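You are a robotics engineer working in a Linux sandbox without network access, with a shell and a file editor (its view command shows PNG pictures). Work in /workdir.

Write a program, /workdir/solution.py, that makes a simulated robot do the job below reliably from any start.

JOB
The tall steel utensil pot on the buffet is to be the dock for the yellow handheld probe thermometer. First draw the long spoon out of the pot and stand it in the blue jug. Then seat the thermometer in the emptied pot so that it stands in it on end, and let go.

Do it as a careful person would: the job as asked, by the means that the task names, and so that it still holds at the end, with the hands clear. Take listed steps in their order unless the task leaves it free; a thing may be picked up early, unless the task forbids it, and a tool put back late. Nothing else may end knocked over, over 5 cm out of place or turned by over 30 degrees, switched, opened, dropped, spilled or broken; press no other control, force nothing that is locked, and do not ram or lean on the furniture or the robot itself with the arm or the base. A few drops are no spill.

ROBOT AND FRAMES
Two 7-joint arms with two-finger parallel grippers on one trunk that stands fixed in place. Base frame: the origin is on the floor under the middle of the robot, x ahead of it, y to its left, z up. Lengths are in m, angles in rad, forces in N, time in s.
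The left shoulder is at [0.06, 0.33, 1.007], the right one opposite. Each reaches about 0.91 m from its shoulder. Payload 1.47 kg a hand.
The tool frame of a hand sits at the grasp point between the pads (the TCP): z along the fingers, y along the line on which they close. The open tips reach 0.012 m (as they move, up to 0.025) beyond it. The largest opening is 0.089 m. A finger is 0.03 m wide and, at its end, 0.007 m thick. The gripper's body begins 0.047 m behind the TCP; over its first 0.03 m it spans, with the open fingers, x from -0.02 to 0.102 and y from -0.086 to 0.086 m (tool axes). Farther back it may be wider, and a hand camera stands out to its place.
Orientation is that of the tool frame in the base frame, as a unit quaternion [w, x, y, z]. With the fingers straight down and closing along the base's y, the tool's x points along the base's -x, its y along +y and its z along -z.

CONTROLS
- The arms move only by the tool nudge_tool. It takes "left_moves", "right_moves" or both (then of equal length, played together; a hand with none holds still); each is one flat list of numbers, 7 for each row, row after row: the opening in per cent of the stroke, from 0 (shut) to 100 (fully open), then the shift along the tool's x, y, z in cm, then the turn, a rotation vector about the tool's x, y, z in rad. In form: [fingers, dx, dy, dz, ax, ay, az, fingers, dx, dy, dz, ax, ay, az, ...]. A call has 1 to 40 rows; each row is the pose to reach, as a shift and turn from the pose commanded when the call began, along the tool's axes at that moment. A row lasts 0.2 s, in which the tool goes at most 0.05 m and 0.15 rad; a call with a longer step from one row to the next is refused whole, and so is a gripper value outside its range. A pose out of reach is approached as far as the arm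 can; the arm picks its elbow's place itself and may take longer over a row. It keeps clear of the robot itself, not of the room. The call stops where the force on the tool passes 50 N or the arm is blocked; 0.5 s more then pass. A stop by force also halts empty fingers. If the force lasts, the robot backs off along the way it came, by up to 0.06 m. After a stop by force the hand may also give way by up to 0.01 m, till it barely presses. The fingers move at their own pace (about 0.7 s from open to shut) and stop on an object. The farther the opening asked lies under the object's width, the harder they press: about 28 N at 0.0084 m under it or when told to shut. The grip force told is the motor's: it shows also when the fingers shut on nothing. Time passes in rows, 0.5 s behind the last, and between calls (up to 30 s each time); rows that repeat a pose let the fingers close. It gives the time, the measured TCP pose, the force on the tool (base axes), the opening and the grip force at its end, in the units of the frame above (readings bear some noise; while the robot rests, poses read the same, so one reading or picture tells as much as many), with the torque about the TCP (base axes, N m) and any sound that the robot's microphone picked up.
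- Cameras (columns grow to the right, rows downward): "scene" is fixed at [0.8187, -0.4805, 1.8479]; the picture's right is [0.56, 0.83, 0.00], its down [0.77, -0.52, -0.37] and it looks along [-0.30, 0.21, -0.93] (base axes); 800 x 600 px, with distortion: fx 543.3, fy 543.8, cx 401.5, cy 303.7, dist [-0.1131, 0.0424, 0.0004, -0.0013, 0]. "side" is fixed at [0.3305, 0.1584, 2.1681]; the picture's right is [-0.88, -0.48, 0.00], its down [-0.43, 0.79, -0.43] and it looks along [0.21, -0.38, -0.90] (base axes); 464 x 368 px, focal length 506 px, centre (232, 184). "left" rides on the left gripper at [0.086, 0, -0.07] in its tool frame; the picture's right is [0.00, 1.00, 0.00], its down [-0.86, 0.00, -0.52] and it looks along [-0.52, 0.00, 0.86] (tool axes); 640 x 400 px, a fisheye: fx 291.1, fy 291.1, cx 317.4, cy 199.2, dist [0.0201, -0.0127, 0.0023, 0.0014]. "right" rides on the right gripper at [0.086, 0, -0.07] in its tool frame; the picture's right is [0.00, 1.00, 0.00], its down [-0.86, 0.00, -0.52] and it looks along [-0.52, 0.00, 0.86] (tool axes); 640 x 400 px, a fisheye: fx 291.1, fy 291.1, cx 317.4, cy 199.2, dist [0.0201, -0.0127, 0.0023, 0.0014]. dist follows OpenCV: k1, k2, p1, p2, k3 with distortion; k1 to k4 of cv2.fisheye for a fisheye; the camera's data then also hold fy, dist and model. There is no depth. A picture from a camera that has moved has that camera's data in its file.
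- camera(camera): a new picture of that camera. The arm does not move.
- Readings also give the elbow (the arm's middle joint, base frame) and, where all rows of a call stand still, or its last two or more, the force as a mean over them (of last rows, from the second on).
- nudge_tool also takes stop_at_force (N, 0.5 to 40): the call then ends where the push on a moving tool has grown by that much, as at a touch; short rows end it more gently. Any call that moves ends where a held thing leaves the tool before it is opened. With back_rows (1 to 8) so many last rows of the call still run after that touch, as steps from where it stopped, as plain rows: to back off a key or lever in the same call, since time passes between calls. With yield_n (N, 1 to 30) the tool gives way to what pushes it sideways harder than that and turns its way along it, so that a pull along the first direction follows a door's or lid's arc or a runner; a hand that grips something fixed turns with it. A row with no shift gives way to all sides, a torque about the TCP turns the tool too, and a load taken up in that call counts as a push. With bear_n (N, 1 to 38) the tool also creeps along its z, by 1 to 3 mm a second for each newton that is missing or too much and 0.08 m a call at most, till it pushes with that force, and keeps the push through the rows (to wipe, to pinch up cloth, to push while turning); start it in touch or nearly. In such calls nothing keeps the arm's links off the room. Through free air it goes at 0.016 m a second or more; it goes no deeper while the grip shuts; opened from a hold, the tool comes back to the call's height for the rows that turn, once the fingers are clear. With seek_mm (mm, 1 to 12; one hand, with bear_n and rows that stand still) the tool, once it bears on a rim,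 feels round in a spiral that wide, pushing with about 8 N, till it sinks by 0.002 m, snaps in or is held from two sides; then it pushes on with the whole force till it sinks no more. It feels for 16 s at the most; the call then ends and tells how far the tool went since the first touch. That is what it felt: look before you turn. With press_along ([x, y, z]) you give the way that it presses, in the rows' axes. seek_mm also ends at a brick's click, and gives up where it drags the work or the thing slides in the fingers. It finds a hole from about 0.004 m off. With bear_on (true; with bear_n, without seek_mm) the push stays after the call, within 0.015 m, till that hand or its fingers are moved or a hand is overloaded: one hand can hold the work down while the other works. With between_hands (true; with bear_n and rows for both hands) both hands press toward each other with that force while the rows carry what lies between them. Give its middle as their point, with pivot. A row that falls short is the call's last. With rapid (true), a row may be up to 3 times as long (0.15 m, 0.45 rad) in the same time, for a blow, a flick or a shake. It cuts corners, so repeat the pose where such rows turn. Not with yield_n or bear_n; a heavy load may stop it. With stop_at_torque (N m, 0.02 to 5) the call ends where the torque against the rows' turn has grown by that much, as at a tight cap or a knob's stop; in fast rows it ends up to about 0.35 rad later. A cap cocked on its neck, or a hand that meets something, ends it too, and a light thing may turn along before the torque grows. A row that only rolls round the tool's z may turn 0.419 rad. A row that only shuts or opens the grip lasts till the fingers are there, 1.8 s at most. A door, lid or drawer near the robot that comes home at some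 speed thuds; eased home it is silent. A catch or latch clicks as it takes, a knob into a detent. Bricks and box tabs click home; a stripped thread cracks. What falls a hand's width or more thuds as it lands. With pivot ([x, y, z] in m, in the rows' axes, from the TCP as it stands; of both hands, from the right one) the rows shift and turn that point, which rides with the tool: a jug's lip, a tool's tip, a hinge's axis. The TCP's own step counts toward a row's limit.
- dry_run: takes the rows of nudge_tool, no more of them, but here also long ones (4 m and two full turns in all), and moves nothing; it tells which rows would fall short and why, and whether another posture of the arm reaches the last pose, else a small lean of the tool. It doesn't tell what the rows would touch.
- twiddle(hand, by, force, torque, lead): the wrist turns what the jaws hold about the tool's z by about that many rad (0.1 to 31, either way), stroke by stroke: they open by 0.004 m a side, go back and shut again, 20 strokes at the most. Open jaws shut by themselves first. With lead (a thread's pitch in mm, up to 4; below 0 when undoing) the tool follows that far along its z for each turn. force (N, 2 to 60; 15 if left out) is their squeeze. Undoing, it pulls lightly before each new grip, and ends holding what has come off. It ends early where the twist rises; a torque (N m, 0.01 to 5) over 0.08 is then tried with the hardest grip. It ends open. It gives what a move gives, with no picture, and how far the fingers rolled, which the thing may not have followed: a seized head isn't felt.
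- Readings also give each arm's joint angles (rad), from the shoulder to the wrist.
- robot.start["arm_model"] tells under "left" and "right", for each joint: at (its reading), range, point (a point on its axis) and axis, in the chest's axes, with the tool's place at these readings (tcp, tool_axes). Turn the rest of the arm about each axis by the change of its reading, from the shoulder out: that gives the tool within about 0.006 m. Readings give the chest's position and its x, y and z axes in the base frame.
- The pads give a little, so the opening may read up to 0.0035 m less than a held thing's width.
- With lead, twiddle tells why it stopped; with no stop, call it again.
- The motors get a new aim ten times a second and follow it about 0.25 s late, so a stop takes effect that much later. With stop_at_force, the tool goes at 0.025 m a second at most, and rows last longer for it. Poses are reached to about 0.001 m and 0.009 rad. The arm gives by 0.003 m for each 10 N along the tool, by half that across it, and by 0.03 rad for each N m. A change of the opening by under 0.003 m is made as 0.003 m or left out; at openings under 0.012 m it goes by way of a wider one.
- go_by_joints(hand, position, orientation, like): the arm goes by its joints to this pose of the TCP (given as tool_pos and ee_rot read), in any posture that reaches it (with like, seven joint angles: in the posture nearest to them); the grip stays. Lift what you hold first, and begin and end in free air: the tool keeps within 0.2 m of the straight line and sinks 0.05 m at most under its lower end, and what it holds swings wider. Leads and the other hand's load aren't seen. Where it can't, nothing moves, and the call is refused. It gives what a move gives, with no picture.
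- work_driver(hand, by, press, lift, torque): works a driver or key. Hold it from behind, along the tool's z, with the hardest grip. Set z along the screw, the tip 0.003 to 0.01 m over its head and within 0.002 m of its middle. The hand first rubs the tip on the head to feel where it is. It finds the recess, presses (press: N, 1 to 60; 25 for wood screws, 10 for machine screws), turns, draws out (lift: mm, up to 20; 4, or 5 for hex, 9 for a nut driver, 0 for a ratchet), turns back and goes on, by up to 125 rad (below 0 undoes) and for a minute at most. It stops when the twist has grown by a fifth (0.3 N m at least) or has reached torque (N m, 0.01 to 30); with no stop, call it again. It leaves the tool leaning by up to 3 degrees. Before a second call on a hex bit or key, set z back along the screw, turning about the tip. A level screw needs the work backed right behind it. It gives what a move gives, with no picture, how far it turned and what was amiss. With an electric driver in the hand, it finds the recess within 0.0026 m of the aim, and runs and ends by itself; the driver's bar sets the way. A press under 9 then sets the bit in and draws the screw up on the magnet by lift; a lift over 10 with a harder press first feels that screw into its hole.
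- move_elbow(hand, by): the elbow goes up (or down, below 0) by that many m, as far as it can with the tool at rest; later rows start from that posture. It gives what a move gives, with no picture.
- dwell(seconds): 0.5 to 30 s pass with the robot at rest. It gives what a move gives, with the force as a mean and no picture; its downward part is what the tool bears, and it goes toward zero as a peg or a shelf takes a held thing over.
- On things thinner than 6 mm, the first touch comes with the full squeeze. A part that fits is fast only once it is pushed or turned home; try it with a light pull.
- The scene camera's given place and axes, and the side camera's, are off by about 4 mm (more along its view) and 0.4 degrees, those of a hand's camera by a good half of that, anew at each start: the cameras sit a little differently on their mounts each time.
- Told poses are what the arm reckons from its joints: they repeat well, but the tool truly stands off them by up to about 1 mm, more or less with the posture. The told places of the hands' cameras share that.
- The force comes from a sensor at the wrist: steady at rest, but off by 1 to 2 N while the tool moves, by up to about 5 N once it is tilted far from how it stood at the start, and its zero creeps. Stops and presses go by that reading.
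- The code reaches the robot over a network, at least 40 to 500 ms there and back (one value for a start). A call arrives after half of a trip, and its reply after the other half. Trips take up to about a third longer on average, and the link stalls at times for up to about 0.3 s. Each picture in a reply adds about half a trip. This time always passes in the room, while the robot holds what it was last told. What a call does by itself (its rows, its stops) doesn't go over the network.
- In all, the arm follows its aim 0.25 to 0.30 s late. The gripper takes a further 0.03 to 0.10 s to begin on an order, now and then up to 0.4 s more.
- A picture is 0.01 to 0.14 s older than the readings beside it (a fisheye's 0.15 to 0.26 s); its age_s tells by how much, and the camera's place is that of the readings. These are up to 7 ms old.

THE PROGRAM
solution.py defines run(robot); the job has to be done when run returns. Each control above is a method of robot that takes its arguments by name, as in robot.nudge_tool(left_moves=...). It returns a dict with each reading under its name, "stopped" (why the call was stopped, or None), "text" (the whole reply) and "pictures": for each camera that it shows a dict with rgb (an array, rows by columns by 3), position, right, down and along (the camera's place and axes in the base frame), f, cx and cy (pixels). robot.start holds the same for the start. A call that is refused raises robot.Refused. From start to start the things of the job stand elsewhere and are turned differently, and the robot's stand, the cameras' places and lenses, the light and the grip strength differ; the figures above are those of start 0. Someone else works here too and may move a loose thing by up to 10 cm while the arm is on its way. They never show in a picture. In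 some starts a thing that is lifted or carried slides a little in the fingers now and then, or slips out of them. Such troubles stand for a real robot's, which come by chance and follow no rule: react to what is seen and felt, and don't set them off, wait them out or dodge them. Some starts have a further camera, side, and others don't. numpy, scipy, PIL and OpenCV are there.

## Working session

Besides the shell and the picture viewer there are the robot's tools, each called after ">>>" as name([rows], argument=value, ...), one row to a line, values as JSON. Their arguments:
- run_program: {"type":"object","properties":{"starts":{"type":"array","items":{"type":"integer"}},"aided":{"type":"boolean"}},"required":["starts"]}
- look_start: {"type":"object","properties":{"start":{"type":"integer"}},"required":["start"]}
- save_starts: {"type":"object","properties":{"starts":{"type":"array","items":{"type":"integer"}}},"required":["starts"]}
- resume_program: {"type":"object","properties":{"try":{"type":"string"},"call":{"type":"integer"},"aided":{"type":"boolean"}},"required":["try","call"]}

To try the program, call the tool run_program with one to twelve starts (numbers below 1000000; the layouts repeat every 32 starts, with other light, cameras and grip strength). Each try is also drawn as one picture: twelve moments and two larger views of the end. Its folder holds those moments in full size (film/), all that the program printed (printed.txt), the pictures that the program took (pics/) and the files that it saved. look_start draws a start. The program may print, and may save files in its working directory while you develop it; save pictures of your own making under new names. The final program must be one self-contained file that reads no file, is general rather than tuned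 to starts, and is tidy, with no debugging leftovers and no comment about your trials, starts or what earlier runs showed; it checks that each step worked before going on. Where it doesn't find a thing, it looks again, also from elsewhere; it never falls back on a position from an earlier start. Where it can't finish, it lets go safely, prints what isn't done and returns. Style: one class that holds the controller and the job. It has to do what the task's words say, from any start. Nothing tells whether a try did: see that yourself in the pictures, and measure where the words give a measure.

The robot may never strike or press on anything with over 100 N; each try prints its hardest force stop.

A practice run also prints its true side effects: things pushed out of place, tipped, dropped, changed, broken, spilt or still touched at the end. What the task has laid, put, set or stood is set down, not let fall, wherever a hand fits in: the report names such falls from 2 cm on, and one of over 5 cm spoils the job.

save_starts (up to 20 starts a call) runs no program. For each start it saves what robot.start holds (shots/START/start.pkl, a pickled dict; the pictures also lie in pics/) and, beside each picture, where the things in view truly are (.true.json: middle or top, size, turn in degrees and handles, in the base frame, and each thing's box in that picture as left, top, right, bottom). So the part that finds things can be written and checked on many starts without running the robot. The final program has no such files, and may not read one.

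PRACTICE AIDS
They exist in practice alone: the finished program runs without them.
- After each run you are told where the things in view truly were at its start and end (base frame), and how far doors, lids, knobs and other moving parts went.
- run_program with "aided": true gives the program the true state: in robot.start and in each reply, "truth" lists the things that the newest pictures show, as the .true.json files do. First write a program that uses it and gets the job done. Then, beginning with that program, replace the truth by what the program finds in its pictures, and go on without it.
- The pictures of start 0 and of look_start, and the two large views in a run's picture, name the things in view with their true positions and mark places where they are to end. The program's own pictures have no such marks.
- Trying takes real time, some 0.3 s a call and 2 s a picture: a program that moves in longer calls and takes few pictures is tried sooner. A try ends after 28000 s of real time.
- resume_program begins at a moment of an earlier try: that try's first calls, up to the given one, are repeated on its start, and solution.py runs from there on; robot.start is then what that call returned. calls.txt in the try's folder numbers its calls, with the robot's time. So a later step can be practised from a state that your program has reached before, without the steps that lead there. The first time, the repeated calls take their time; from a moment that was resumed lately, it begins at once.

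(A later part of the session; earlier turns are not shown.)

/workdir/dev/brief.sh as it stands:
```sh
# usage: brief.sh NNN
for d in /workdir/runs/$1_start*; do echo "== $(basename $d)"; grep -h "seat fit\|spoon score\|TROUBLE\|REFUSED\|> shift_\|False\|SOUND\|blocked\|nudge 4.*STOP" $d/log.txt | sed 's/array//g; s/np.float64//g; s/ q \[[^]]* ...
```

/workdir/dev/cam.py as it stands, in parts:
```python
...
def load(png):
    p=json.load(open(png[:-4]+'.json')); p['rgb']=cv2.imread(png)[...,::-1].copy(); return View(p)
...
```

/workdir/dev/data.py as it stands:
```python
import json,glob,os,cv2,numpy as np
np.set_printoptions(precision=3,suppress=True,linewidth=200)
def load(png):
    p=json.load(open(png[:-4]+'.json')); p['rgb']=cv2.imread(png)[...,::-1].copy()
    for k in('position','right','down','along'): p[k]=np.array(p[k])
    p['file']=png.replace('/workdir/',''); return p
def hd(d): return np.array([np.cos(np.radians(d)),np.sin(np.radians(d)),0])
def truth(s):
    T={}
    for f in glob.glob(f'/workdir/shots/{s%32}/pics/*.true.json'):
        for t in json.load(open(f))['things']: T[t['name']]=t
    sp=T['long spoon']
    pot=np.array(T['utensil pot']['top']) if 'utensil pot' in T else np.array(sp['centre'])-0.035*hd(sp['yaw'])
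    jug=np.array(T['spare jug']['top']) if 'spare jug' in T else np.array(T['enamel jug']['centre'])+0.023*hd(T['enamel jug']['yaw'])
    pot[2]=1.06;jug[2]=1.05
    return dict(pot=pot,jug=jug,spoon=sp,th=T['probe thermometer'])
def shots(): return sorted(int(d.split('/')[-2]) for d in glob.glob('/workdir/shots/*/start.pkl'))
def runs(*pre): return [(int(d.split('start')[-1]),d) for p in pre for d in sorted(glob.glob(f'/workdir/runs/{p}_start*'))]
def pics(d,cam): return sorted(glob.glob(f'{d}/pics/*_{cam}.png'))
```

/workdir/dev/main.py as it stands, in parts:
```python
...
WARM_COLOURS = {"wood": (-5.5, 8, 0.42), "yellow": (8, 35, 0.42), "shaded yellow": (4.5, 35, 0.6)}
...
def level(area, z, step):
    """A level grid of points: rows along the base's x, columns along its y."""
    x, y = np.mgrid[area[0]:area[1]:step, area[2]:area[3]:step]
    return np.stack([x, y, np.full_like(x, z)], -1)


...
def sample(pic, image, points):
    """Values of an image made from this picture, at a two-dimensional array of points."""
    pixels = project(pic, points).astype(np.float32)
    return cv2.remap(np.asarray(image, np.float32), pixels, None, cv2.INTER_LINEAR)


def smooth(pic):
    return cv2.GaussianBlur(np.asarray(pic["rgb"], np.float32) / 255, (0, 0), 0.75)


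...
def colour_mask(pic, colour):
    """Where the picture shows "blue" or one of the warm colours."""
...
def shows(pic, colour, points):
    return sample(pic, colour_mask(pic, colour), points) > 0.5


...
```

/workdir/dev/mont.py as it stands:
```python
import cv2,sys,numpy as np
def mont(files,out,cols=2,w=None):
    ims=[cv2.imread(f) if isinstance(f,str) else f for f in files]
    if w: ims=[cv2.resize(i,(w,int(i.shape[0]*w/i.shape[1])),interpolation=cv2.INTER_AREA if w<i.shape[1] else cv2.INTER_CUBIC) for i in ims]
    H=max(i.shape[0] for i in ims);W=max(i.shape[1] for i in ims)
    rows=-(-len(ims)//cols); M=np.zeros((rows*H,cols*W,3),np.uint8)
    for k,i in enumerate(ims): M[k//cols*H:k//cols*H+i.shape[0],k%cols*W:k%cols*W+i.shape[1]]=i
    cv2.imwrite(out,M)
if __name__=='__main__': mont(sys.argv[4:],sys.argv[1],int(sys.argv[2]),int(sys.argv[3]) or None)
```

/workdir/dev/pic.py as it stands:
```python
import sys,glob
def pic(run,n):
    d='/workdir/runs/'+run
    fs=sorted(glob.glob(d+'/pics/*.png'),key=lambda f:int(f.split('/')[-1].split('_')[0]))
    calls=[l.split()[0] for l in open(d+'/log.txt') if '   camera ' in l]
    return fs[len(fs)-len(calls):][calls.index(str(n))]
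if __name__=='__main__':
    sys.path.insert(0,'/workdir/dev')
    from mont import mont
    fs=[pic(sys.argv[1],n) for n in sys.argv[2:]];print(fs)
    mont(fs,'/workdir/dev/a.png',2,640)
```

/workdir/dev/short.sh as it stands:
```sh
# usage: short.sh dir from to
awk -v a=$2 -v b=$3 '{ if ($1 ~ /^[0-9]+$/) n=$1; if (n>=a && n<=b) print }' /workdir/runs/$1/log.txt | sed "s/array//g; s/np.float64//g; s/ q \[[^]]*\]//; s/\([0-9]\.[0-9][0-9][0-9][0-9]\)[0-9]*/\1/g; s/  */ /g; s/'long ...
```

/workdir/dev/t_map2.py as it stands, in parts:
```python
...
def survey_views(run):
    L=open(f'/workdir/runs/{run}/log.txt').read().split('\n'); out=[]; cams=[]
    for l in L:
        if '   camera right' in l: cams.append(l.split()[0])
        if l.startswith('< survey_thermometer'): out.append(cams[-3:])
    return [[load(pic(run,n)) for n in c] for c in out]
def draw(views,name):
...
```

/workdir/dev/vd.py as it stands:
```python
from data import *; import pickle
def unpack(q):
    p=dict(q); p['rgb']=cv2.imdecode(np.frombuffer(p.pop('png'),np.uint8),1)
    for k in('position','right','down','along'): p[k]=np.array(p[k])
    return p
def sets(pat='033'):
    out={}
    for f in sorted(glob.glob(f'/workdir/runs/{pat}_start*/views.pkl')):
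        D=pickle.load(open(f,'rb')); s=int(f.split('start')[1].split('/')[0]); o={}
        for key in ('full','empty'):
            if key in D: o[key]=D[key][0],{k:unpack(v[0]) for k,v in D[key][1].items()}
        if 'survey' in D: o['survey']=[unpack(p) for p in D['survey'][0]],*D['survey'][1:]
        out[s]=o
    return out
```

>>> run_program(starts=[28,92,26,61,6,13], aided=true)

```text
start 28: the program ran to its end; ended at 293 s after 200 calls; force stops 0; side effects: none; picture: runs/035_start28/film.png
truly, at the start (base frame, m): long spoon middle [0.819, -0.026, 1.02], turned -151.0 degrees; spare jug top [0.446, -0.148, 0.905], turned -52.0 degrees; probe thermometer middle [0.396, -0.269, 0.909], turned 9.0 degrees; utensil pot top [0.85, -0.009, 0.904], turned -171.0 degrees; margarine tub lid middle [0.468, 0.169, 0.961], turned -66.0 degrees; enamel jug middle [0.432, -0.13, 0.975], turned -52.0 degrees; thermometer button middle [0.312, -0.283, 0.921], slid to -0.0 (shut 0.0, open 0.003); cheese slice middle [0.349, 0.189, 0.927], turned 66.0 degrees; margarine tub middle [0.468, 0.169, 0.933], turned -66.0 degrees; cream cheese tub lid middle [0.468, 0.264, 0.981], turned -75.0 degrees; cheese slice middle [0.351, 0.187, 0.918], turned -12.0 degrees; cheese slice middle [0.361, 0.2, 0.921], turned 14.0 degrees; cheese slice middle [0.349, 0.209, 0.924], turned 40.0 degrees; cheese slice middle [0.353, 0.187, 0.909], turned -90.0 degrees; cheese slice middle [0.347, 0.207, 0.915], turned -38.0 degrees; cheese slice middle [0.36, 0.204, 0.912], turned -64.0 degrees
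truly, at the end (base frame, m): long spoon middle [0.462, -0.114, 1.022], turned -115.0 degrees; spare jug top [0.446, -0.148, 0.905], turned -52.0 degrees; probe thermometer middle [0.856, -0.01, 1.002], turned -148.0 degrees; utensil pot top [0.85, -0.009, 0.904], turned -171.0 degrees; enamel jug middle [0.432, -0.13, 0.975], turned -52.0 degrees; cream cheese tub lid middle [0.468, 0.264, 0.981], turned -75.0 degrees; jam pouch middle [0.591, -0.239, 0.977], turned -96.0 degrees; cheese slice middle [0.349, 0.189, 0.927], turned 66.0 degrees; cheese slice middle [0.349, 0.209, 0.924], turned 40.0 degrees; margarine tub lid middle [0.468, 0.169, 0.961], turned -66.0 degrees; cheese slice middle [0.361, 0.2, 0.921], turned 14.0 degrees; cheese slice middle [0.351, 0.187, 0.918], turned -12.0 degrees; cheese slice middle [0.347, 0.207, 0.915], turned -38.0 degrees; jam pouch middle [0.643, -0.239, 0.977], turned -96.0 degrees; cheese slice middle [0.36, 0.204, 0.912], turned -64.0 degrees; cheese slice middle [0.353, 0.187, 0.909], turned -90.0 degrees
truly, parts that move: thermometer button slides from 0 (shut) to 3 (open) mm: -0 at the start, -0 to -0 on the way, -0 at the end; bread tongs arm turns from 0 (shut) to 14 (open) degrees: -0 at the start, -0 to -0 on the way, -0 at the end; toaster lever slides from 0 (shut) to 76 (open) mm: -0 at the start, -0 to -0 on the way, -0 at the end; toaster browning dial turns from 0 (shut) to 250 (open) degrees: 100 at the start, 100 to 100 on the way, 100 at the end; toaster cancel button slides from 0 (shut) to 2 (open) mm: -0 at the start, -0 to -0 on the way, -0 at the end
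trouble: dock_thermometer the thermometer is no longer where it was seen

start 92: the program ran to its end; ended at 397 s after 287 calls; force stops 0; side effects: none; picture: runs/035_start92/film.png
truly, at the start (base frame, m): long spoon middle [0.819, -0.026, 1.02], turned -151.0 degrees; spare jug top [0.446, -0.148, 0.905], turned -52.0 degrees; probe thermometer middle [0.396, -0.269, 0.909], turned 9.0 degrees; utensil pot top [0.85, -0.009, 0.904], turned -171.0 degrees; margarine tub lid middle [0.468, 0.169, 0.961], turned -66.0 degrees; cheese slice middle [0.349, 0.189, 0.927], turned 66.0 degrees; margarine tub middle [0.468, 0.169, 0.933], turned -66.0 degrees; cheese slice middle [0.351, 0.187, 0.918], turned -12.0 degrees; cheese slice middle [0.361, 0.2, 0.921], turned 14.0 degrees; cheese slice middle [0.349, 0.209, 0.924], turned 40.0 degrees; cream cheese tub lid middle [0.468, 0.264, 0.981], turned -75.0 degrees; cheese slice middle [0.353, 0.187, 0.909], turned -90.0 degrees; cheese slice middle [0.36, 0.204, 0.912], turned -64.0 degrees; cheese slice middle [0.347, 0.207, 0.915], turned -38.0 degrees; cheese platter middle [0.408, 0.204, 0.908], turned -90.0 degrees; enamel jug middle [0.432, -0.13, 0.975], turned -52.0 degrees
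truly, at the end (base frame, m): long spoon middle [0.46, -0.112, 1.022], turned -114.0 degrees; spare jug top [0.446, -0.148, 0.905], turned -52.0 degrees; probe thermometer middle [0.877, 0.008, 1.014], turned -153.0 degrees; utensil pot top [0.85, -0.009, 0.904], turned -171.0 degrees; enamel jug middle [0.432, -0.13, 0.975], turned -52.0 degrees; cream cheese tub lid middle [0.468, 0.264, 0.981], turned -75.0 degrees; jam pouch middle [0.591, -0.239, 0.977], turned -96.0 degrees; cheese slice middle [0.349, 0.189, 0.927], turned 66.0 degrees; cheese slice middle [0.349, 0.209, 0.924], turned 40.0 degrees; margarine tub lid middle [0.468, 0.169, 0.961], turned -66.0 degrees; cheese slice middle [0.361, 0.2, 0.921], turned 14.0 degrees; cheese slice middle [0.351, 0.187, 0.918], turned -12.0 degrees; cheese slice middle [0.347, 0.207, 0.915], turned -38.0 degrees; jam pouch middle [0.643, -0.239, 0.977], turned -96.0 degrees; cheese slice middle [0.36, 0.204, 0.912], turned -64.0 degrees; cheese slice middle [0.353, 0.187, 0.909], turned -90.0 degrees
truly, parts that move: thermometer button slides from 0 (shut) to 3 (open) mm: -0 at the start, -0 to -0 on the way, -0 at the end; bread tongs arm turns from 0 (shut) to 14 (open) degrees: -0 at the start, -0 to -0 on the way, -0 at the end; toaster lever slides from 0 (shut) to 76 (open) mm: -0 at the start, -0 to -0 on the way, -0 at the end; toaster browning dial turns from 0 (shut) to 250 (open) degrees: 100 at the start, 100 to 100 on the way, 100 at the end; toaster cancel button slides from 0 (shut) to 2 (open) mm: -0 at the start, -0 to -0 on the way, -0 at the end
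trouble: dock_thermometer the held thing slipped out of the fingers
trouble: dock_thermometer the held thing slipped out of the fingers
trouble: dock_thermometer the held thing slipped out of the fingers
trouble: dock_thermometer the held thing slipped out of the fingers

start 26: the program ran to its end; ended at 222 s after 145 calls; force stops 0; side effects: none; picture: runs/035_start26/film.png
truly, at the start (base frame, m): long spoon middle [0.882, -0.243, 1.02], turned -29.0 degrees; spare jug top [0.411, -0.008, 0.905], turned 61.0 degrees; probe thermometer middle [0.394, -0.267, 0.909], turned -17.0 degrees; utensil pot top [0.852, -0.226, 0.904], turned -49.0 degrees; thermometer button middle [0.313, -0.243, 0.921], slid to -0.0 (shut 0.0, open 0.003); enamel jug middle [0.4, -0.028, 0.975], turned 61.0 degrees; margarine tub lid middle [0.468, 0.169, 0.961], turned -66.0 degrees; margarine tub middle [0.468, 0.169, 0.933], turned -66.0 degrees; cream cheese tub lid middle [0.468, 0.264, 0.981], turned -75.0 degrees; jam pouch middle [0.591, -0.239, 0.977], turned -96.0 degrees; bread tongs middle [0.556, -0.392, 0.907], turned -5.0 degrees; toaster lever middle [0.71, 0.168, 1.024], slid to -0.0 (shut 0.0, open 0.076); bread tongs arm middle [0.561, -0.373, 0.907], turned to -0.0 degrees (shut 0.0, open 14.0); cheese slice middle [0.349, 0.189, 0.927], turned 66.0 degrees; cheese slice middle [0.351, 0.187, 0.918], turned -12.0 degrees; cheese slice middle [0.361, 0.2, 0.921], turned 14.0 degrees
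truly, at the end (base frame, m): long spoon middle [0.42, 0.027, 1.021], turned 73.0 degrees; spare jug top [0.411, -0.008, 0.905], turned 61.0 degrees; probe thermometer middle [0.857, -0.221, 1.002], turned 22.0 degrees; utensil pot top [0.861, -0.22, 0.904], turned -48.0 degrees; cream cheese tub lid middle [0.468, 0.264, 0.981], turned -75.0 degrees; jam pouch middle [0.591, -0.239, 0.977], turned -96.0 degrees; cheese slice middle [0.349, 0.189, 0.927], turned 66.0 degrees; cheese slice middle [0.349, 0.209, 0.924], turned 40.0 degrees; margarine tub lid middle [0.468, 0.169, 0.961], turned -66.0 degrees; cheese slice middle [0.361, 0.2, 0.921], turned 14.0 degrees; cheese slice middle [0.351, 0.187, 0.918], turned -12.0 degrees; cheese slice middle [0.347, 0.207, 0.915], turned -38.0 degrees; jam pouch middle [0.643, -0.239, 0.977], turned -96.0 degrees; cheese slice middle [0.36, 0.204, 0.912], turned -64.0 degrees; cheese slice middle [0.353, 0.187, 0.909], turned -90.0 degrees; cream cheese tub middle [0.468, 0.264, 0.943], turned -75.0 degrees
truly, parts that move: thermometer button slides from 0 (shut) to 3 (open) mm: -0 at the start, -0 to -0 on the way, -0 at the end; toaster lever slides from 0 (shut) to 76 (open) mm: -0 at the start, -0 to -0 on the way, -0 at the end; bread tongs arm turns from 0 (shut) to 14 (open) degrees: -0 at the start, -0 to -0 on the way, -0 at the end; toaster cancel button slides from 0 (shut) to 2 (open) mm: -0 at the start, -0 to -0 on the way, -0 at the end; bread box lid turns from 0 (shut) to 88 (open) degrees: -0 at the start, -0 to -0 on the way, -0 at the end

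start 61: the program ran to its end; ended at 236 s after 160 calls; force stops 0; side effects: none; picture: runs/035_start61/film.png
truly, at the start (base frame, m): long spoon middle [0.596, -0.22, 1.02], turned -100.0 degrees; spare jug top [0.391, -0.185, 0.905], turned 142.0 degrees; probe thermometer middle [0.39, -0.448, 0.909], turned -118.0 degrees; utensil pot top [0.602, -0.185, 0.904], turned -120.0 degrees; thermometer button middle [0.43, -0.373, 0.921], slid to -0.0 (shut 0.0, open 0.003); enamel jug middle [0.409, -0.199, 0.975], turned 142.0 degrees; margarine tub lid middle [0.468, 0.069, 0.961], turned -66.0 degrees; cheese slice middle [0.349, 0.089, 0.927], turned 66.0 degrees; cheese slice middle [0.351, 0.087, 0.918], turned -12.0 degrees; bread tongs middle [0.556, -0.492, 0.907], turned -5.0 degrees; cheese slice middle [0.349, 0.109, 0.924], turned 40.0 degrees; cheese slice middle [0.361, 0.1, 0.921], turned 14.0 degrees; cheese slice middle [0.353, 0.087, 0.909], turned -90.0 degrees; bread tongs arm middle [0.561, -0.473, 0.907], turned to -0.0 degrees (shut 0.0, open 14.0); cheese slice middle [0.347, 0.107, 0.915], turned -38.0 degrees; cheese slice middle [0.36, 0.104, 0.912], turned -64.0 degrees
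truly, at the end (base frame, m): long spoon middle [0.402, -0.151, 1.021], turned -109.0 degrees; spare jug top [0.391, -0.185, 0.905], turned 142.0 degrees; probe thermometer middle [0.628, -0.169, 1.014], turned -150.0 degrees; utensil pot top [0.602, -0.185, 0.904], turned -120.0 degrees; thermometer button middle [0.625, -0.171, 1.099], slid to -0.0 (shut 0.0, open 0.003); enamel jug middle [0.409, -0.199, 0.975], turned 142.0 degrees; cream cheese tub lid middle [0.468, 0.164, 0.981], turned -75.0 degrees; utensil pot middle [0.602, -0.185, 0.98], turned -120.0 degrees; jam pouch middle [0.591, -0.339, 0.977], turned -96.0 degrees; cheese slice middle [0.349, 0.109, 0.924], turned 40.0 degrees; cheese slice middle [0.349, 0.089, 0.927], turned 66.0 degrees; jam pouch middle [0.643, -0.339, 0.977], turned -96.0 degrees; cheese slice middle [0.361, 0.1, 0.921], turned 14.0 degrees; cheese slice middle [0.347, 0.107, 0.915], turned -38.0 degrees; cream cheese tub middle [0.468, 0.164, 0.943], turned -75.0 degrees; cheese slice middle [0.351, 0.087, 0.918], turned -12.0 degrees
truly, parts that move: thermometer button slides from 0 (shut) to 3 (open) mm: -0 at the start, -0 to -0 on the way, -0 at the end; bread tongs arm turns from 0 (shut) to 14 (open) degrees: -0 at the start, -0 to -0 on the way, -0 at the end; toaster cancel button slides from 0 (shut) to 2 (open) mm: -0 at the start, -0 to -0 on the way, -0 at the end; toaster lever slides from 0 (shut) to 76 (open) mm: -0 at the start, -0 to -0 on the way, -0 at the end; toaster browning dial turns from 0 (shut) to 250 (open) degrees: 100 at the start, 100 to 100 on the way, 100 at the end

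start 6: the program ran to its end; ended at 309 s after 184 calls; force stops 0; side effects: none; picture: runs/035_start6/film.png
truly, at the start (base frame, m): long spoon middle [0.822, -0.315, 1.02], turned 117.0 degrees; probe thermometer middle [0.328, -0.552, 0.909], turned -84.0 degrees; utensil pot top [0.838, -0.346, 0.904], turned 97.0 degrees; enamel jug middle [0.425, -0.333, 0.975], turned -156.0 degrees; thermometer button middle [0.319, -0.467, 0.921], slid to -0.0 (shut 0.0, open 0.003); margarine tub lid middle [0.468, 0.069, 0.961], turned -66.0 degrees; cheese slice middle [0.349, 0.089, 0.927], turned 66.0 degrees; jam pouch middle [0.591, -0.339, 0.977], turned -96.0 degrees; cheese slice middle [0.351, 0.087, 0.918], turned -12.0 degrees; cheese slice middle [0.349, 0.109, 0.924], turned 40.0 degrees; cheese slice middle [0.361, 0.1, 0.921], turned 14.0 degrees; bread tongs middle [0.556, -0.492, 0.907], turned -5.0 degrees; cream cheese tub lid middle [0.468, 0.164, 0.981], turned -75.0 degrees; cheese slice middle [0.347, 0.107, 0.915], turned -38.0 degrees; cheese slice middle [0.353, 0.087, 0.909], turned -90.0 degrees; bread tongs arm middle [0.561, -0.473, 0.907], turned to -0.0 degrees (shut 0.0, open 14.0)
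truly, at the end (base frame, m): long spoon middle [0.428, -0.318, 1.02], turned -132.0 degrees; spare jug top [0.404, -0.342, 0.905], turned -156.0 degrees; probe thermometer middle [0.866, -0.33, 1.014], turned -145.0 degrees; utensil pot top [0.838, -0.345, 0.904], turned 99.0 degrees; enamel jug middle [0.425, -0.333, 0.975], turned -156.0 degrees; cream cheese tub lid middle [0.468, 0.164, 0.981], turned -75.0 degrees; jam pouch middle [0.591, -0.339, 0.977], turned -96.0 degrees; cheese slice middle [0.349, 0.109, 0.924], turned 40.0 degrees; cheese slice middle [0.349, 0.089, 0.927], turned 66.0 degrees; jam pouch middle [0.643, -0.339, 0.977], turned -96.0 degrees; cheese slice middle [0.361, 0.1, 0.921], turned 14.0 degrees; cheese slice middle [0.347, 0.107, 0.915], turned -38.0 degrees; cream cheese tub middle [0.468, 0.164, 0.943], turned -75.0 degrees; margarine tub lid middle [0.468, 0.069, 0.961], turned -66.0 degrees; cheese slice middle [0.351, 0.087, 0.918], turned -12.0 degrees; cheese slice middle [0.36, 0.104, 0.912], turned -64.0 degrees
truly, parts that move: thermometer button slides from 0 (shut) to 3 (open) mm: -0 at the start, -0 to -0 on the way, -0 at the end; bread tongs arm turns from 0 (shut) to 14 (open) degrees: -0 at the start, -0 to -0 on the way, -0 at the end; bread box lid turns from 0 (shut) to 88 (open) degrees: -0 at the start, -0 to -0 on the way, -0 at the end; toaster browning dial turns from 0 (shut) to 250 (open) degrees: 100 at the start, 100 to 100 on the way, 100 at the end; toaster cancel button slides from 0 (shut) to 2 (open) mm: -0 at the start, -0 to -0 on the way, -0 at the end; toaster oven temperature dial turns from 0 (shut) to 270 (open) degrees: -0 at the start, -0 to -0 on the way, -0 at the end
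trouble: dock_thermometer the thermometer is no longer where it was seen

start 13: the program ran to its end; ended at 337 s after 213 calls; force stops 0; side effects: none; picture: runs/035_start13/film.png
truly, at the start (base frame, m): long spoon middle [0.803, -0.321, 1.02], turned 20.0 degrees; spare jug top [0.42, -0.203, 0.905], turned -19.0 degrees; probe thermometer middle [0.349, -0.369, 0.909], turned -22.0 degrees; utensil pot top [0.77, -0.333, 0.904], turned 0.0 degrees; margarine tub lid middle [0.418, 0.069, 0.961], turned -66.0 degrees; cream cheese tub lid middle [0.418, 0.164, 0.981], turned -75.0 degrees; margarine tub middle [0.418, 0.069, 0.933], turned -66.0 degrees; cheese slice middle [0.299, 0.089, 0.927], turned 66.0 degrees; cheese slice middle [0.311, 0.1, 0.921], turned 14.0 degrees; enamel jug middle [0.398, -0.196, 0.975], turned -19.0 degrees; cheese slice middle [0.301, 0.087, 0.918], turned -12.0 degrees; cheese slice middle [0.299, 0.109, 0.924], turned 40.0 degrees; cream cheese tub middle [0.418, 0.164, 0.943], turned -75.0 degrees; cheese platter middle [0.358, 0.104, 0.908], turned -90.0 degrees; cheese slice middle [0.303, 0.087, 0.909], turned -90.0 degrees; cheese slice middle [0.31, 0.104, 0.912], turned -64.0 degrees
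truly, at the end (base frame, m): long spoon middle [0.437, -0.174, 1.02], turned 66.0 degrees; spare jug top [0.42, -0.203, 0.905], turned -19.0 degrees; probe thermometer middle [0.803, -0.324, 1.013], turned -158.0 degrees; utensil pot top [0.771, -0.332, 0.904], turned -2.0 degrees; enamel jug middle [0.398, -0.196, 0.975], turned -19.0 degrees; cream cheese tub lid middle [0.418, 0.164, 0.981], turned -75.0 degrees; jam pouch middle [0.558, -0.333, 0.977], turned -101.0 degrees; jam pouch middle [0.61, -0.338, 0.977], turned -101.0 degrees; cream cheese tub middle [0.418, 0.164, 0.943], turned -75.0 degrees; margarine tub lid middle [0.418, 0.069, 0.961], turned -66.0 degrees; cheese slice middle [0.299, 0.109, 0.924], turned 40.0 degrees; cheese slice middle [0.299, 0.089, 0.927], turned 66.0 degrees; cheese slice middle [0.311, 0.1, 0.921], turned 14.0 degrees; cheese slice middle [0.297, 0.107, 0.915], turned -38.0 degrees; cheese slice middle [0.301, 0.087, 0.918], turned -12.0 degrees; cheese slice middle [0.31, 0.104, 0.912], turned -64.0 degrees
truly, parts that move: thermometer button slides from 0 (shut) to 3 (open) mm: -0 at the start, -0 to -0 on the way, -0 at the end; bread tongs arm turns from 0 (shut) to 14 (open) degrees: -0 at the start, -0 to -0 on the way, -0 at the end; bread box lid turns from 0 (shut) to 88 (open) degrees: -0 at the start, -0 to -0 on the way, -0 at the end; toaster cancel button slides from 0 (shut) to 2 (open) mm: -0 at the start, -0 to -0 on the way, -0 at the end; toaster lever slides from 0 (shut) to 76 (open) mm: -0 at the start, -0 to -0 on the way, -0 at the end; toaster browning dial turns from 0 (shut) to 250 (open) degrees: 100 at the start, 100 to 100 on the way, 100 at the end
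trouble: dock_thermometer the thermometer is no longer where it was seen
trouble: dock_thermometer the arm fell short of a pose
```

```bash
cd /workdir/dev; cp main.py ../solution.py; sh brief.sh 035; python3 gaps.py 035
```

```text
== 035_start13
spoon score 0.268 next 0.267 
spoon score 0.378 next 0.241 
spoon score 0.591 next 0.282 
> shift_thermometer []
< still_lies [] False
TROUBLE dock_thermometer the thermometer is no longer where it was seen
> shift_thermometer []
TROUBLE dock_thermometer the arm fell short of a pose
> shift_thermometer []
seat fit [-0.176 0.002 0.092] 69.380 from [-0.176 -0.000 0.087] 70.014 res 0.634
210    camera right [('long spoon', [0.437, -0.174, 1.02], 66.0, 13), ('probe thermometer', [0.803, -0.324, 1.013], -158.0, 84)]
== 035_start26
spoon score 0.177 next 0.166 
spoon score 0.447 next 0.219 
spoon score 0.383 next 0.189 
seat fit [-0.162 -0.000 0.125] 59.534 from [-0.177 0.000 0.086] 70.229 res 2.798
142    camera right [('long spoon', [0.42, 0.027, 1.021], 73.0, 9), ('probe thermometer', [0.857, -0.221, 1.002], 22.0, 118)]
== 035_start28
spoon score 0.245 next 0.175 
spoon score 0.353 next 0.207 
spoon score 0.540 next 0.244 
> shift_thermometer []
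< still_lies [] False
TROUBLE dock_thermometer the thermometer is no longer where it was seen
> shift_thermometer []
seat fit [-0.178 0.000 0.078] 73.021 from [-0.176 0.001 0.086] 69.965 res 0.315
197    camera right [('long spoon', [0.462, -0.114, 1.022], -115.0, 7), ('probe thermometer', [0.856, -0.01, 1.002], -148.0, 62)]
== 035_start6
spoon score 0.216 next 0.212 
spoon score 0.505 next 0.232 
spoon score 0.518 next 0.244 
< still_lies [] False
TROUBLE dock_thermometer the thermometer is no longer where it was seen
> shift_thermometer []
seat fit [-0.176 0.001 0.093] 69.346 from [-0.174 0.001 0.088] 69.446 res 0.441
181    camera right [('long spoon', [0.428, -0.318, 1.02], -132.0, 12), ('probe thermometer', [0.866, -0.33, 1.014], -145.0, 86)]
== 035_start61
spoon score 0.174 next 0.152 
spoon score 0.440 next 0.210 
spoon score 0.498 next 0.175 
> shift_thermometer []
seat fit [-0.160 0.000 0.122] 60.014 from [-0.176 -0.000 0.086 ] 70.226 res 0.393
157    camera right [('long spoon', [0.402, -0.151, 1.021], -109.0, 9), ('probe thermometer', [0.628, -0.169, 1.014], -150.0, 85)]
== 035_start92
spoon score 0.260 next 0.191 
spoon score 0.334 next 0.230 
spoon score 0.520 next 0.251 
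> shift_thermometer []
TROUBLE dock_thermometer the held thing slipped out of the fingers
TROUBLE dock_thermometer the held thing slipped out of the fingers
> shift_thermometer []
TROUBLE dock_thermometer the held thing slipped out of the fingers
> shift_thermometer []
TROUBLE dock_thermometer the held thing slipped out of the fingers
seat fit [-0.172 -0.001 0.093] 67.165 from [-0.176 -0.001 0.087] 69.726 res 0.564
284    camera right [('long spoon', [0.46, -0.112, 1.022], -114.0, 6), ('probe thermometer', [0.877, 0.008, 1.014], -153.0, 85)]
035_start13 d 0.71 cen +3.6 -2.2 step 12.0 held 5 at rim 36.6 -0.8 -> 6 at 39.1 +1.7
035_start26 d 0.80 cen +0.8 +2.0 step 12.9 held -3 at rim 49.8 +1.6 -> -28 at 37.3 +3.0
035_start28 d 0.85 cen -1.7 +1.3 step 13.0 held 7 at rim 30.9 +0.6 -> 28 at 35.4 -4.1
035_start6 d 0.78 cen +0.9 -1.4 step 12.4 held 4 at rim 33.5 -0.5 -> 4 at 35.4 +0.9
035_start61 d 0.56 cen -0.7 +0.3 step 12.8 held 5 at rim 34.4 +0.1 -> 5 at 34.6 +0.3
035_start92 d 0.85 cen -1.8 +1.3 step 7.5 held 5 at rim 32.3 +0.1 -> 5 at 35.9 -0.4
```

```bash
cd /workdir/dev; mkdir -p keep; sh short.sh 035_start13 85 190 130 | grep -v "find_rims\|camera s\|find_lying\|^> \(rec\|dock\|surv\|touch\|rel\)" | sed 's/(S, [^)]*), //' | awk '!/camera/ || $0!~last {print} /camera/{last=substr($0,index($0,"T,")+4,14)}' | cut -c1-120; cat inhand.py | head -30
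```

```text
spoon score 0.5911 next 0.2824 grip [ 0.4468 -0.1582 1.1043]
< find_standing_spoon ['jug'] (([ 0.4314, -0.1875, 0.904 ]), ([0.0759, 0.1441, 0.9866]))
87 nudge t 118.5 [0.4394, -0.2528, 1.2148] F [0.3, 0.6, -0.3] gap 0.0889 0.0 
88 go_by t 120.8 [0.4532, -0.2604, 1.2998] F [0.5, 0.6, -0.4] gap 0.0889 0.1 
92 go_by t 123.8 [0.3661, -0.23, 1.2353] F [0.4, 0.3, 0.2] gap 0.0889 0.0 
95 go_by t 127.3 [0.3507, -0.4694, 1.2354] F [0.5, 0.5, -0.3] gap 0.0889 0.0 
98 go_by t 130.2 [0.3592, -0.349, 1.2352] F [0.6, 0.4, -0.1] gap 0.0889 0.1 
< survey_thermometer [] ((([ 0.2962, -0.3493, 0.9 ]), 5.9101), 'room', (0.0393), (0.254))
> shift_thermometer []
101 go_by t 135.5 [0.3065, -0.3532, 1.2349] F [0.4, 0.4, -0.1] gap 0.0889 0.1 
102 nudge t 137.2 [0.3087, -0.3546, 1.0663] F [0.4, 0.3, 0.0] gap 0.0555 0.1 
105 nudge 4 t 143.3 [0.3045, -0.3477, 0.9667] F [0.5, 0.3, 0.0] gap 0.0555 0.0 
107 camera right [(T, [0.382, -0.281, 0.909], -6.0, 0)]
< still_lies [] False
TROUBLE dock_thermometer the thermometer is no longer where it was seen
108 nudge t 145.7 [0.3045, -0.3477, 0.9666] F [0.5, 0.3, 0.0] gap 0.0555 0.0 
109 nudge t 147.8 [0.3043, -0.3457, 1.2152] F [0.7, 0.4, -0.3] gap 0.0555 0.0 
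110 nudge t 149.0 [0.3042, -0.3459, 1.2147] F [0.4, 0.2, -0.1] gap 0.0889 0.1 
111 go_by t 152.8 [0.453, -0.2601, 1.2999] F [0.4, 0.4, -0.5] gap 0.0889 0.0 
115 go_by t 155.9 [0.3289, -0.1516, 1.2351] F [0.3, 0.8, -0.3] gap 0.0889 0.2 
118 go_by t 159.5 [0.3772, -0.3869, 1.2348] F [0.3, 0.5, -0.1] gap 0.0889 0.1 
121 go_by t 162.4 [0.3533, -0.269, 1.2351] F [0.4, 0.5, 0.0] gap 0.0889 0.1 
< survey_thermometer [] ((([ 0.3272, -0.2767, 0.9 ]), 6.1783), 'room', (0.0041), (0.254))
> shift_thermometer []
124 go_by t 167.7 [0.3305, -0.2768, 1.2353] F [0.4, 0.4, -0.1] gap 0.0889 0.1 
125 nudge t 169.3 [0.3305, -0.2776, 1.0698] F [0.1, 0.1, -0.3] gap 0.0555 0.0 
128 nudge 4 t 175.4 [0.3265, -0.2723, 0.9703] F [0.4, 0.2, 0.0] gap 0.0555 0.1 
< still_lies [] True
131 nudge 4 t 179.0 [0.3267, -0.2721, 0.9301] F [0.4, 0.2, 0.2] gap 0.0555 0.0 
132 nudge t 180.5 [0.3266, -0.2722, 0.9302] F [0.4, 0.4, 0.2] gap 0.0319 25.3 
< roomier_lie [] (([ 0.4026, -0.3913, 0.9 ]), (7.1790))
133 nudge t 186.7 [0.3951, -0.3715, 0.9564] F [0.3, 0.4, -0.5] gap 0.0319 25.0 
134 nudge 2 t 187.8 [0.395, -0.3707, 0.9563] F [0.4, 0.2, -0.6] gap 0.0319 25.2 
TROUBLE dock_thermometer the arm fell short of a pose
135 nudge t 191.2 [0.396, -0.371, 1.1945] F [0.4, 0.3, -0.7] gap 0.0319 24.9 
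136 go_by t 194.2 [0.3269, -0.2729, 1.215] F [0.2, 0.3, -0.5] gap 0.0319 25.3 
137 nudge 4 t 204.8 [0.3262, -0.2711, 0.9705] F [0.5, 0.4, -0.6] gap 0.0319 24.7 
138 nudge 2 t 210.1 [0.3268, -0.2723, 0.9301] F [0.6, 0.3, 0.1] gap 0.0319 25.2 STOP stopped in row 23 (right hand): the
139 nudge 2 t 211.2 [0.3268, -0.2722, 0.9301] F [0.7, 0.3, 0.1] gap 0.0319 25.1 STOP stopped in row 2 (right hand): the 
140 nudge t 212.7 [0.3268, -0.2722, 0.9301] F [0.5, 0.3, 0.0] gap 0.054 0.1 
141 nudge t 214.4 [0.3027, -0.2694, 0.9962] F [0.4, 0.3, 0.0] gap 0.054 0.0 
142 nudge t 215.5 [0.3025, -0.2695, 0.9958] F [0.4, 0.2, -0.1] gap 0.054 0.0 
143 nudge t 217.6 [0.3026, -0.2685, 1.215] F [0.3, 0.4, 0.0] gap 0.054 0.1 
144 nudge t 219.1 [0.3025, -0.2685, 1.215] F [0.3, 0.2, -0.1] gap 0.0889 0.2 
145 go_by t 222.8 [0.4539, -0.2607, 1.3005] F [0.3, 0.2, -0.2] gap 0.0889 0.0 
147 camera right [(T, [0.382, -0.278, 0.909], -6.0, 0)]
149 go_by t 226.0 [0.3272, -0.1498, 1.2352] F [0.4, 0.3, 0.0] gap 0.0889 0.0 
152 go_by t 229.6 [0.3783, -0.385, 1.235] F [0.3, 0.3, 0.0] gap 0.0889 0.1 
155 go_by t 232.4 [0.3533, -0.2672, 1.2356] F [0.4, 0.2, -0.1] gap 0.0889 0.1 
< survey_thermometer [] ((([ 0.3271, -0.2746, 0.9 ]), 6.1725), 'room', (0.0030), (0.254))
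> shift_thermometer []
158 go_by t 237.6 [0.3302, -0.2746, 1.2351] F [0.5, 0.2, 0.1] gap 0.0889 0.0 
159 nudge t 239.3 [0.3319, -0.2752, 1.0704] F [0.7, 0.1, -0.1] gap 0.0559 0.0 
162 nudge 4 t 245.4 [0.3263, -0.2693, 0.9696] F [0.3, 0.4, 0.0] gap 0.0559 0.0 
< still_lies [] True
165 nudge 4 t 249.0 [0.3267, -0.269, 0.9299] F [0.2, 0.0, 0.0] gap 0.0559 0.1 
166 nudge t 250.5 [0.3268, -0.2691, 0.9301] F [0.2, 0.0, 0.1] gap 0.0319 25.1 
< roomier_lie [] (([ 0.3228, -0.2887, 0.9 ]), (5.9301))
167 nudge t 253.5 [0.3267, -0.2901, 0.9552] F [0.5, 0.2, -0.8] gap 0.0319 25.2 
168 nudge 2 t 257.2 [0.3263, -0.2901, 0.9303] F [0.3, -0.1, 0.3] gap 0.0319 24.8 STOP stopped in row 15 (right hand): th
169 nudge 2 t 258.4 [0.3266, -0.29, 0.9303] F [0.5, 0.0, 0.3] gap 0.0319 25.0 STOP stopped in row 3 (right hand): the fo
170 nudge t 259.6 [0.3266, -0.29, 0.9303] F [0.5, 0.1, -0.2] gap 0.054 0.1 
171 nudge t 261.3 [0.3043, -0.2816, 0.9963] F [0.3, 0.2, -0.2] gap 0.054 0.1 
< shift_thermometer [] (([ 0.3228, -0.2887, 0.9 ]), (5.9301))
> take_thermometer []
172 nudge t 263.6 [0.3048, -0.2812, 1.2149] F [0.3, 0.3, -0.2] gap 0.054 0.1 
173 go_by t 264.6 [0.2989, -0.28, 1.2352] F [0.3, 0.3, 0.0] gap 0.054 0.1 
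174 nudge t 266.8 [0.2989, -0.2806, 1.0699] F [0.3, 0.2, -0.1] gap 0.0574 0.0 
176 camera right [(T, [0.379, -0.309, 0.909], -20.0, 0)]
177 nudge 4 t 272.8 [0.2995, -0.277, 0.9702] F [0.5, 0.1, -0.1] gap 0.0574 0.0 
< still_lies [] True
180 nudge 4 t 276.4 [0.2994, -0.2763, 0.9306] F [0.4, 0.1, 0.0] gap 0.0574 0.0 
181 nudge t 277.7 [0.2993, -0.2762, 0.9307] F [0.5, 0.1, 0.0] gap 0.0319 18.6 
182 nudge t 278.8 [0.2993, -0.2762, 0.9307] F [0.2, 0.0, 0.2] gap 0.0319 24.4 
< roomier_lie [] (([ 0.3831, -0.4056, 0.9 ]), (4.9311))
183 nudge t 285.7 [0.3787, -0.3816, 0.9554] F [0.6, 0.3, -0.4] gap 0.0319 24.7 
< take_thermometer [] True
> stand_in ['pot']
> locate ['pot']
184 nudge t 288.4 [0.3771, -0.3806, 1.1863] F [0.5, 0.0, -0.9] gap 0.0319 24.6 
185 nudge t 294.0 [0.5781, -0.1602, 1.3617] F [0.3, 0.3, -1.0] gap 0.0319 24.9 
187 camera right [(T, [0.599, -0.155, 1.275], 112.0, 90)]
seat fit [-0.1769 0.002 0.0927] 69.3807 from [-0.1764 -0.0005 0.0872] 70.0140 res 0.6344
< locate ['pot'] (([ 0.774 , -0.3343, 1.06 ]), (0.2382))
188 nudge t 298.8 [0.7492, -0.3391, 1.2941] F [0.4, 0.3, -1.3] gap 0.0319 24.5 
189 nudge 4 t 306.1 [0.7763, -0.3313, 1.1332] F [0.6, 0.4, -0.9] gap 0.0319 24.6 
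> over_vessel []
import sys,glob,json,re,ast,numpy as np
def holds(d,name='thermo'):
    js=sorted(glob.glob(d+'/pics/*_right.json'),key=lambda f:int(f.split('/')[-1].split('_')[0]))[1:]
    t=0;k=0;out=[];fin=None
    for l in open(d+'/log.txt'):
        m=re.search(r' t ([0-9.]+) ',l)
        if m and 'gap' in l: t=float(m.group(1)); gap=[float(v) for v in re.search(r'gap (\S+ \S+)',l).group(1).split()]
        if 'camera right' in l:
            if k>=len(js): break
            f=js[k];c=json.load(open(f));k+=1
            for x in ast.literal_eval(l[l.index('['):]):
                if name in x[0]:
                    fin=x
                    C=np.array([c['right'],c['down'],c['along']]); Ct=np.array([[0,1,0],[-.857,0,-.515],[-.515,0,.857]])
                    A=C.T@Ct; p=np.array(c['position'])-A@[0.086,0,-0.07]
                    r=A.T@(np.array(x[1])-p)
                    if np.linalg.norm(r)<0.13 and gap[1]>5: out.append((f,r,np.degrees(np.arcsin(A[2,0])),x,gap))
    return out,fin
if __name__=='__main__':
  for run in sys.argv[1:]:
    for d in sorted(glob.glob('/workdir/runs/%s_start*'%run)):
        o,fin=holds(d)
        print(d.split('/')[-1],' | '.join('%s p%.0f tilt %s'%(np.round(r*1000).astype(int),pi,x[3]) for f,r,pi,x,g in o[-2:]),o[-1][4] if o else '','=>',fin[3])
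```

```bash
cd /workdir/dev; cat > t_x.py <<'E'
from t_map2 import *
import pickle
V3=survey_views('035_start13'); ims=[draw(v,'13')[1] for v in V3]
pickle.dump(V3,open('keep/surv13.pkl','wb'))
def heldpic(run):
    L=open(f'/workdir/runs/{run}/log.txt').read().split('\n'); i=[k for k,l in enumerate(L) if l.startswith('seat fit')][-1]
    return load(pic(run,L[i-1].split()[0]))
H={}
for r in ('035_start26','035_start28','035_start61','035_start92','035_start6','035_start13'): H[r]=heldpic(r)
pickle.dump(H,open('keep/held035.pkl','wb'))
for r in list(H)[:3]:
    p=H[r]; im=p['rgb'][...,::-1].copy(); m=V.colour_mask(p,'shaded yellow'); i2=im.copy(); i2[m]=(255,0,255)
    ims.append(cv2.resize(np.hstack([im[100:400,245:395],i2[100:400,245:395]]),(600,600)))
mont(ims,'a.png',3,480)
E
python3 t_x.py
```

```text
(no output)
```

View /workdir/dev/a.png

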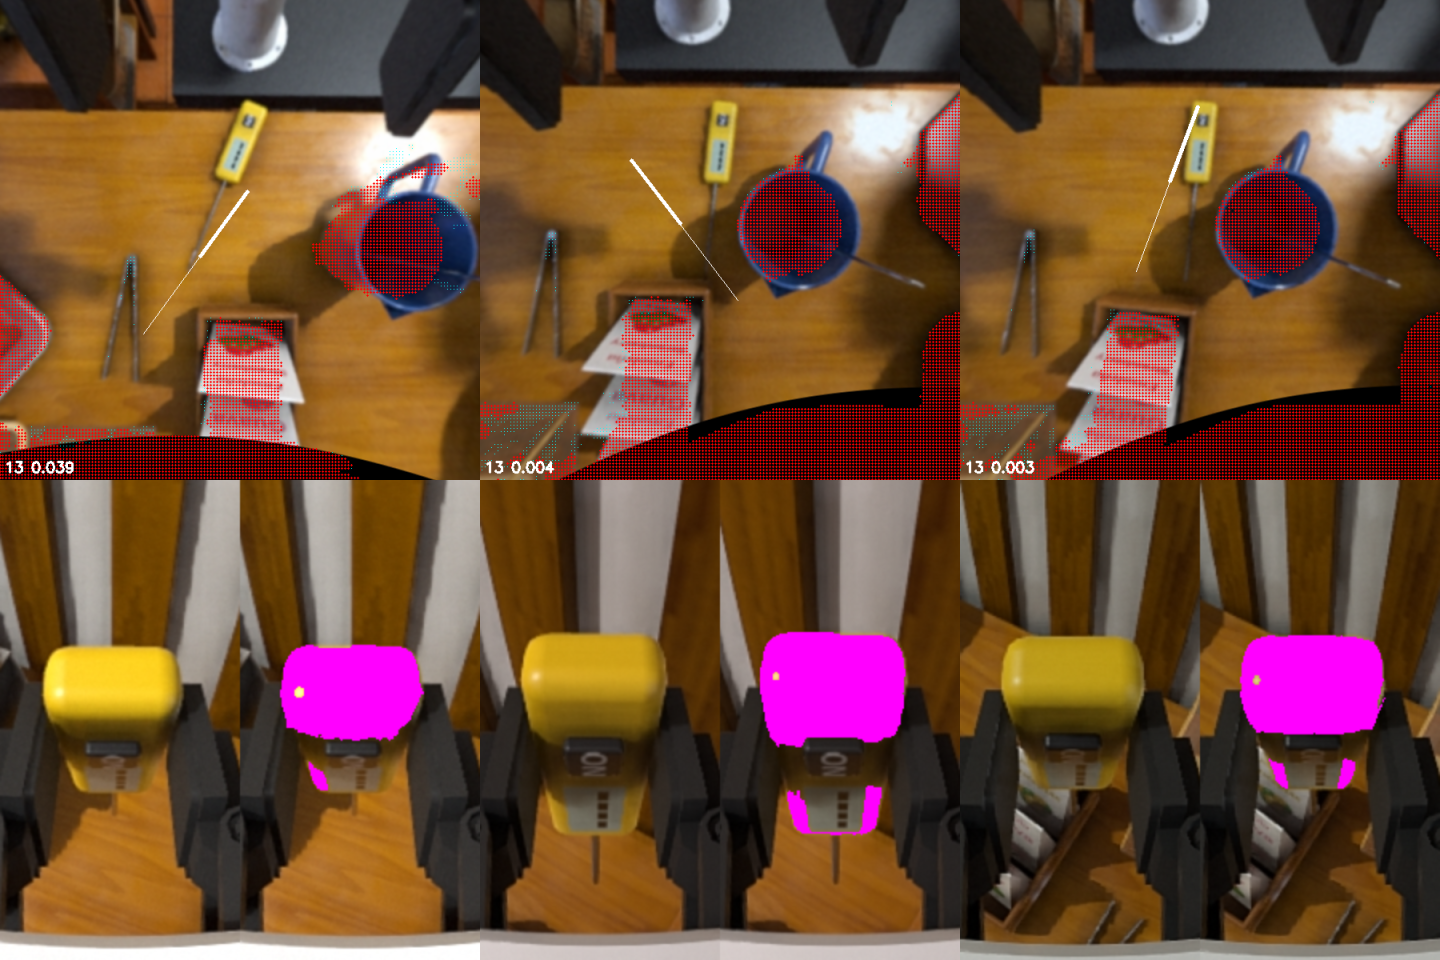

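```bash
cd /workdir/dev; grep -E "^(105|131|133|134|165|167|180|183) " ../runs/035_start13/log.txt | cut -c1-105; for r in 035_start28 035_start26 035_start92; do echo $r; grep -B1 -A1 "< roomier_lie" ../runs/$r/log.txt | grep nudge| cut -c1-105; done; cat > t_w.py <<'E'
from vd import *; import main as V; from mont import mont
S=sets(); L=[S[s]['survey'][0] for s in S]+pickle.load(open('keep/surv13.pkl','rb'))[:2]; ims=[]
for P in L:
  A=(.25,.65,-.62,-.12); g=V.level(A,.9,.0016); im=(V.sample(P[2],V.smooth(P[2]),g)[...,::-1]*255).astype(np.uint8)
  for low,col in((-1.5,(0,255,0)),(-3,(255,0,255)),(-5.5,(255,255,0))):
    V.WARM_COLOURS['x']=(low,8,.42); im[~np.any([V.shows(p,'x',g) for p in P],0)]=col
  ims.append(im)
mont(ims,'a.png',4)
E
python3 t_w.py
```

```text
105    nudge 4 t 143.3 [0.3045, -0.3477, 0.9667] q [0.39, -0.89, -0.37, 2.7, -0.29, 1.31, -2.53] F [0.5, 
131    nudge 4 t 179.0 [0.3267, -0.2721, 0.9301] q [0.55, -1.04, -0.26, 2.98, -0.48, 0.92, -2.41] F [0.4,
133    nudge  t 186.7 [0.3951, -0.3715, 0.9564] q [1.5, -2.02, -0.87, 2.54, -1.28, 1.99, -3.06] F [0.3, 0
134    nudge 2 t 187.8 [0.395, -0.3707, 0.9563] q [1.5, -2.02, -0.87, 2.54, -1.28, 1.99, -3.06] F [0.4, 0
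165    nudge 4 t 249.0 [0.3267, -0.269, 0.9299] q [0.55, -1.04, -0.25, 2.99, -0.48, 0.91, -2.4] F [0.2, 0
167    nudge  t 253.5 [0.3267, -0.2901, 0.9552] q [0.48, -1.03, -0.17, 2.91, -0.44, 1.03, -2.22] F [0.5, 
180    nudge 4 t 276.4 [0.2994, -0.2763, 0.9306] q [0.54, -1.14, -0.13, 3.01, -0.43, 1.06, -2.14] F [0.4,
183    nudge  t 285.7 [0.3787, -0.3816, 0.9554] q [0.14, -0.56, -0.08, 2.62, -0.44, 1.07, -1.5] F [0.6, 0
035_start28
113    nudge  t 143.1 [0.3503, -0.2763, 0.927] q [0.82, -0.68, -0.58, 2.66, -0.39, 1.12, -2.78] F [0.3, 0
114    nudge  t 152.2 [0.4006, -0.328, 0.9519] q [0.48, -0.47, -0.43, 2.49, -0.22, 1.09, -1.66] F [-0.2, 
153    nudge  t 204.9 [0.3848, -0.2467, 0.9267] q [0.16, -0.41, 0.08, 2.56, 0.04, 1.0, 1.56] F [-0.1, 0.3
154    nudge  t 210.3 [0.4533, -0.3215, 0.9518] q [0.22, -0.24, -0.19, 2.34, -0.05, 1.04, 0.64] F [0.0, 0
169    nudge  t 237.3 [0.4295, -0.3056, 0.93] q [0.08, -0.47, 0.09, 2.69, -0.31, 0.69, -2.17] F [0.0, 0.1
170    nudge  t 240.3 [0.4269, -0.3109, 0.9543] q [0.14, -0.56, -0.03, 2.7, -0.26, 0.71, -2.52] F [0.1, 0
035_start26
114    nudge  t 160.4 [0.3105, -0.2414, 0.9301] q [0.64, -0.98, -0.12, 2.96, -0.44, 0.98, -2.07] F [0.3, 
115    nudge  t 164.5 [0.4346, -0.2548, 0.9551] q [0.53, -0.45, -0.2, 2.58, -0.49, 0.84, -1.95] F [-0.3, 
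035_start92
113    nudge  t 137.0 [0.3496, -0.2792, 0.9257] q [0.83, -0.7, -0.6, 2.66, -0.42, 1.12, -2.76] F [0.1, 0.
114    nudge  t 142.2 [0.3842, -0.3145, 0.9523] q [0.66, -0.58, -0.55, 2.53, -0.31, 1.13, -2.25] F [-0.2,
141    nudge  t 177.8 [0.3484, -0.2966, 0.93] q [0.36, -0.86, -0.1, 2.91, -0.42, 0.87, -2.15] F [-0.1, -0
142    nudge  t 180.8 [0.4295, -0.2963, 0.9553] q [0.36, -0.52, -0.16, 2.64, -0.43, 0.79, -2.19] F [-0.3,
169    nudge  t 217.2 [0.4657, -0.31, 0.9269] q [0.24, -0.16, -0.18, 2.33, -0.04, 0.97, -2.41] F [-0.6, 0
170    nudge  t 219.0 [0.4656, -0.3093, 0.952] q [0.24, -0.2, -0.18, 2.3, -0.04, 1.04, -2.41] F [0.2, -0.
185    nudge  t 243.2 [0.4354, -0.2895, 0.9301] q [0.05, -0.42, 0.17, 2.64, -0.3, 0.72, -2.08] F [-0.5, -
186    nudge  t 245.1 [0.435, -0.2885, 0.9551] q [0.07, -0.47, 0.15, 2.6, -0.27, 0.79, -2.11] F [0.1, -0.
212    nudge  t 280.4 [0.4652, -0.3081, 0.9262] q [0.29, -0.16, -0.23, 2.34, -0.04, 0.97, -2.44] F [-0.6,
213    nudge  t 283.4 [0.4657, -0.3058, 0.951] q [0.31, -0.2, -0.24, 2.3, -0.06, 1.04, -2.66] F [-0.5, 0.
228    nudge  t 307.5 [0.4321, -0.2939, 0.93] q [0.22, -0.48, -0.05, 2.71, -0.34, 0.64, -2.37] F [-0.1, -
229    nudge  t 309.1 [0.4313, -0.2941, 0.9553] q [0.24, -0.53, -0.06, 2.66, -0.31, 0.73, -2.4] F [-0.3, 
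256    nudge  t 346.0 [0.4304, -0.295, 0.9296] q [0.21, -0.49, -0.05, 2.72, -0.34, 0.63, -2.37] F [-0.4, 
257    nudge  t 347.8 [0.4302, -0.2951, 0.9557] q [0.23, -0.54, -0.06, 2.67, -0.32, 0.73, -2.39] F [-0.2,
```

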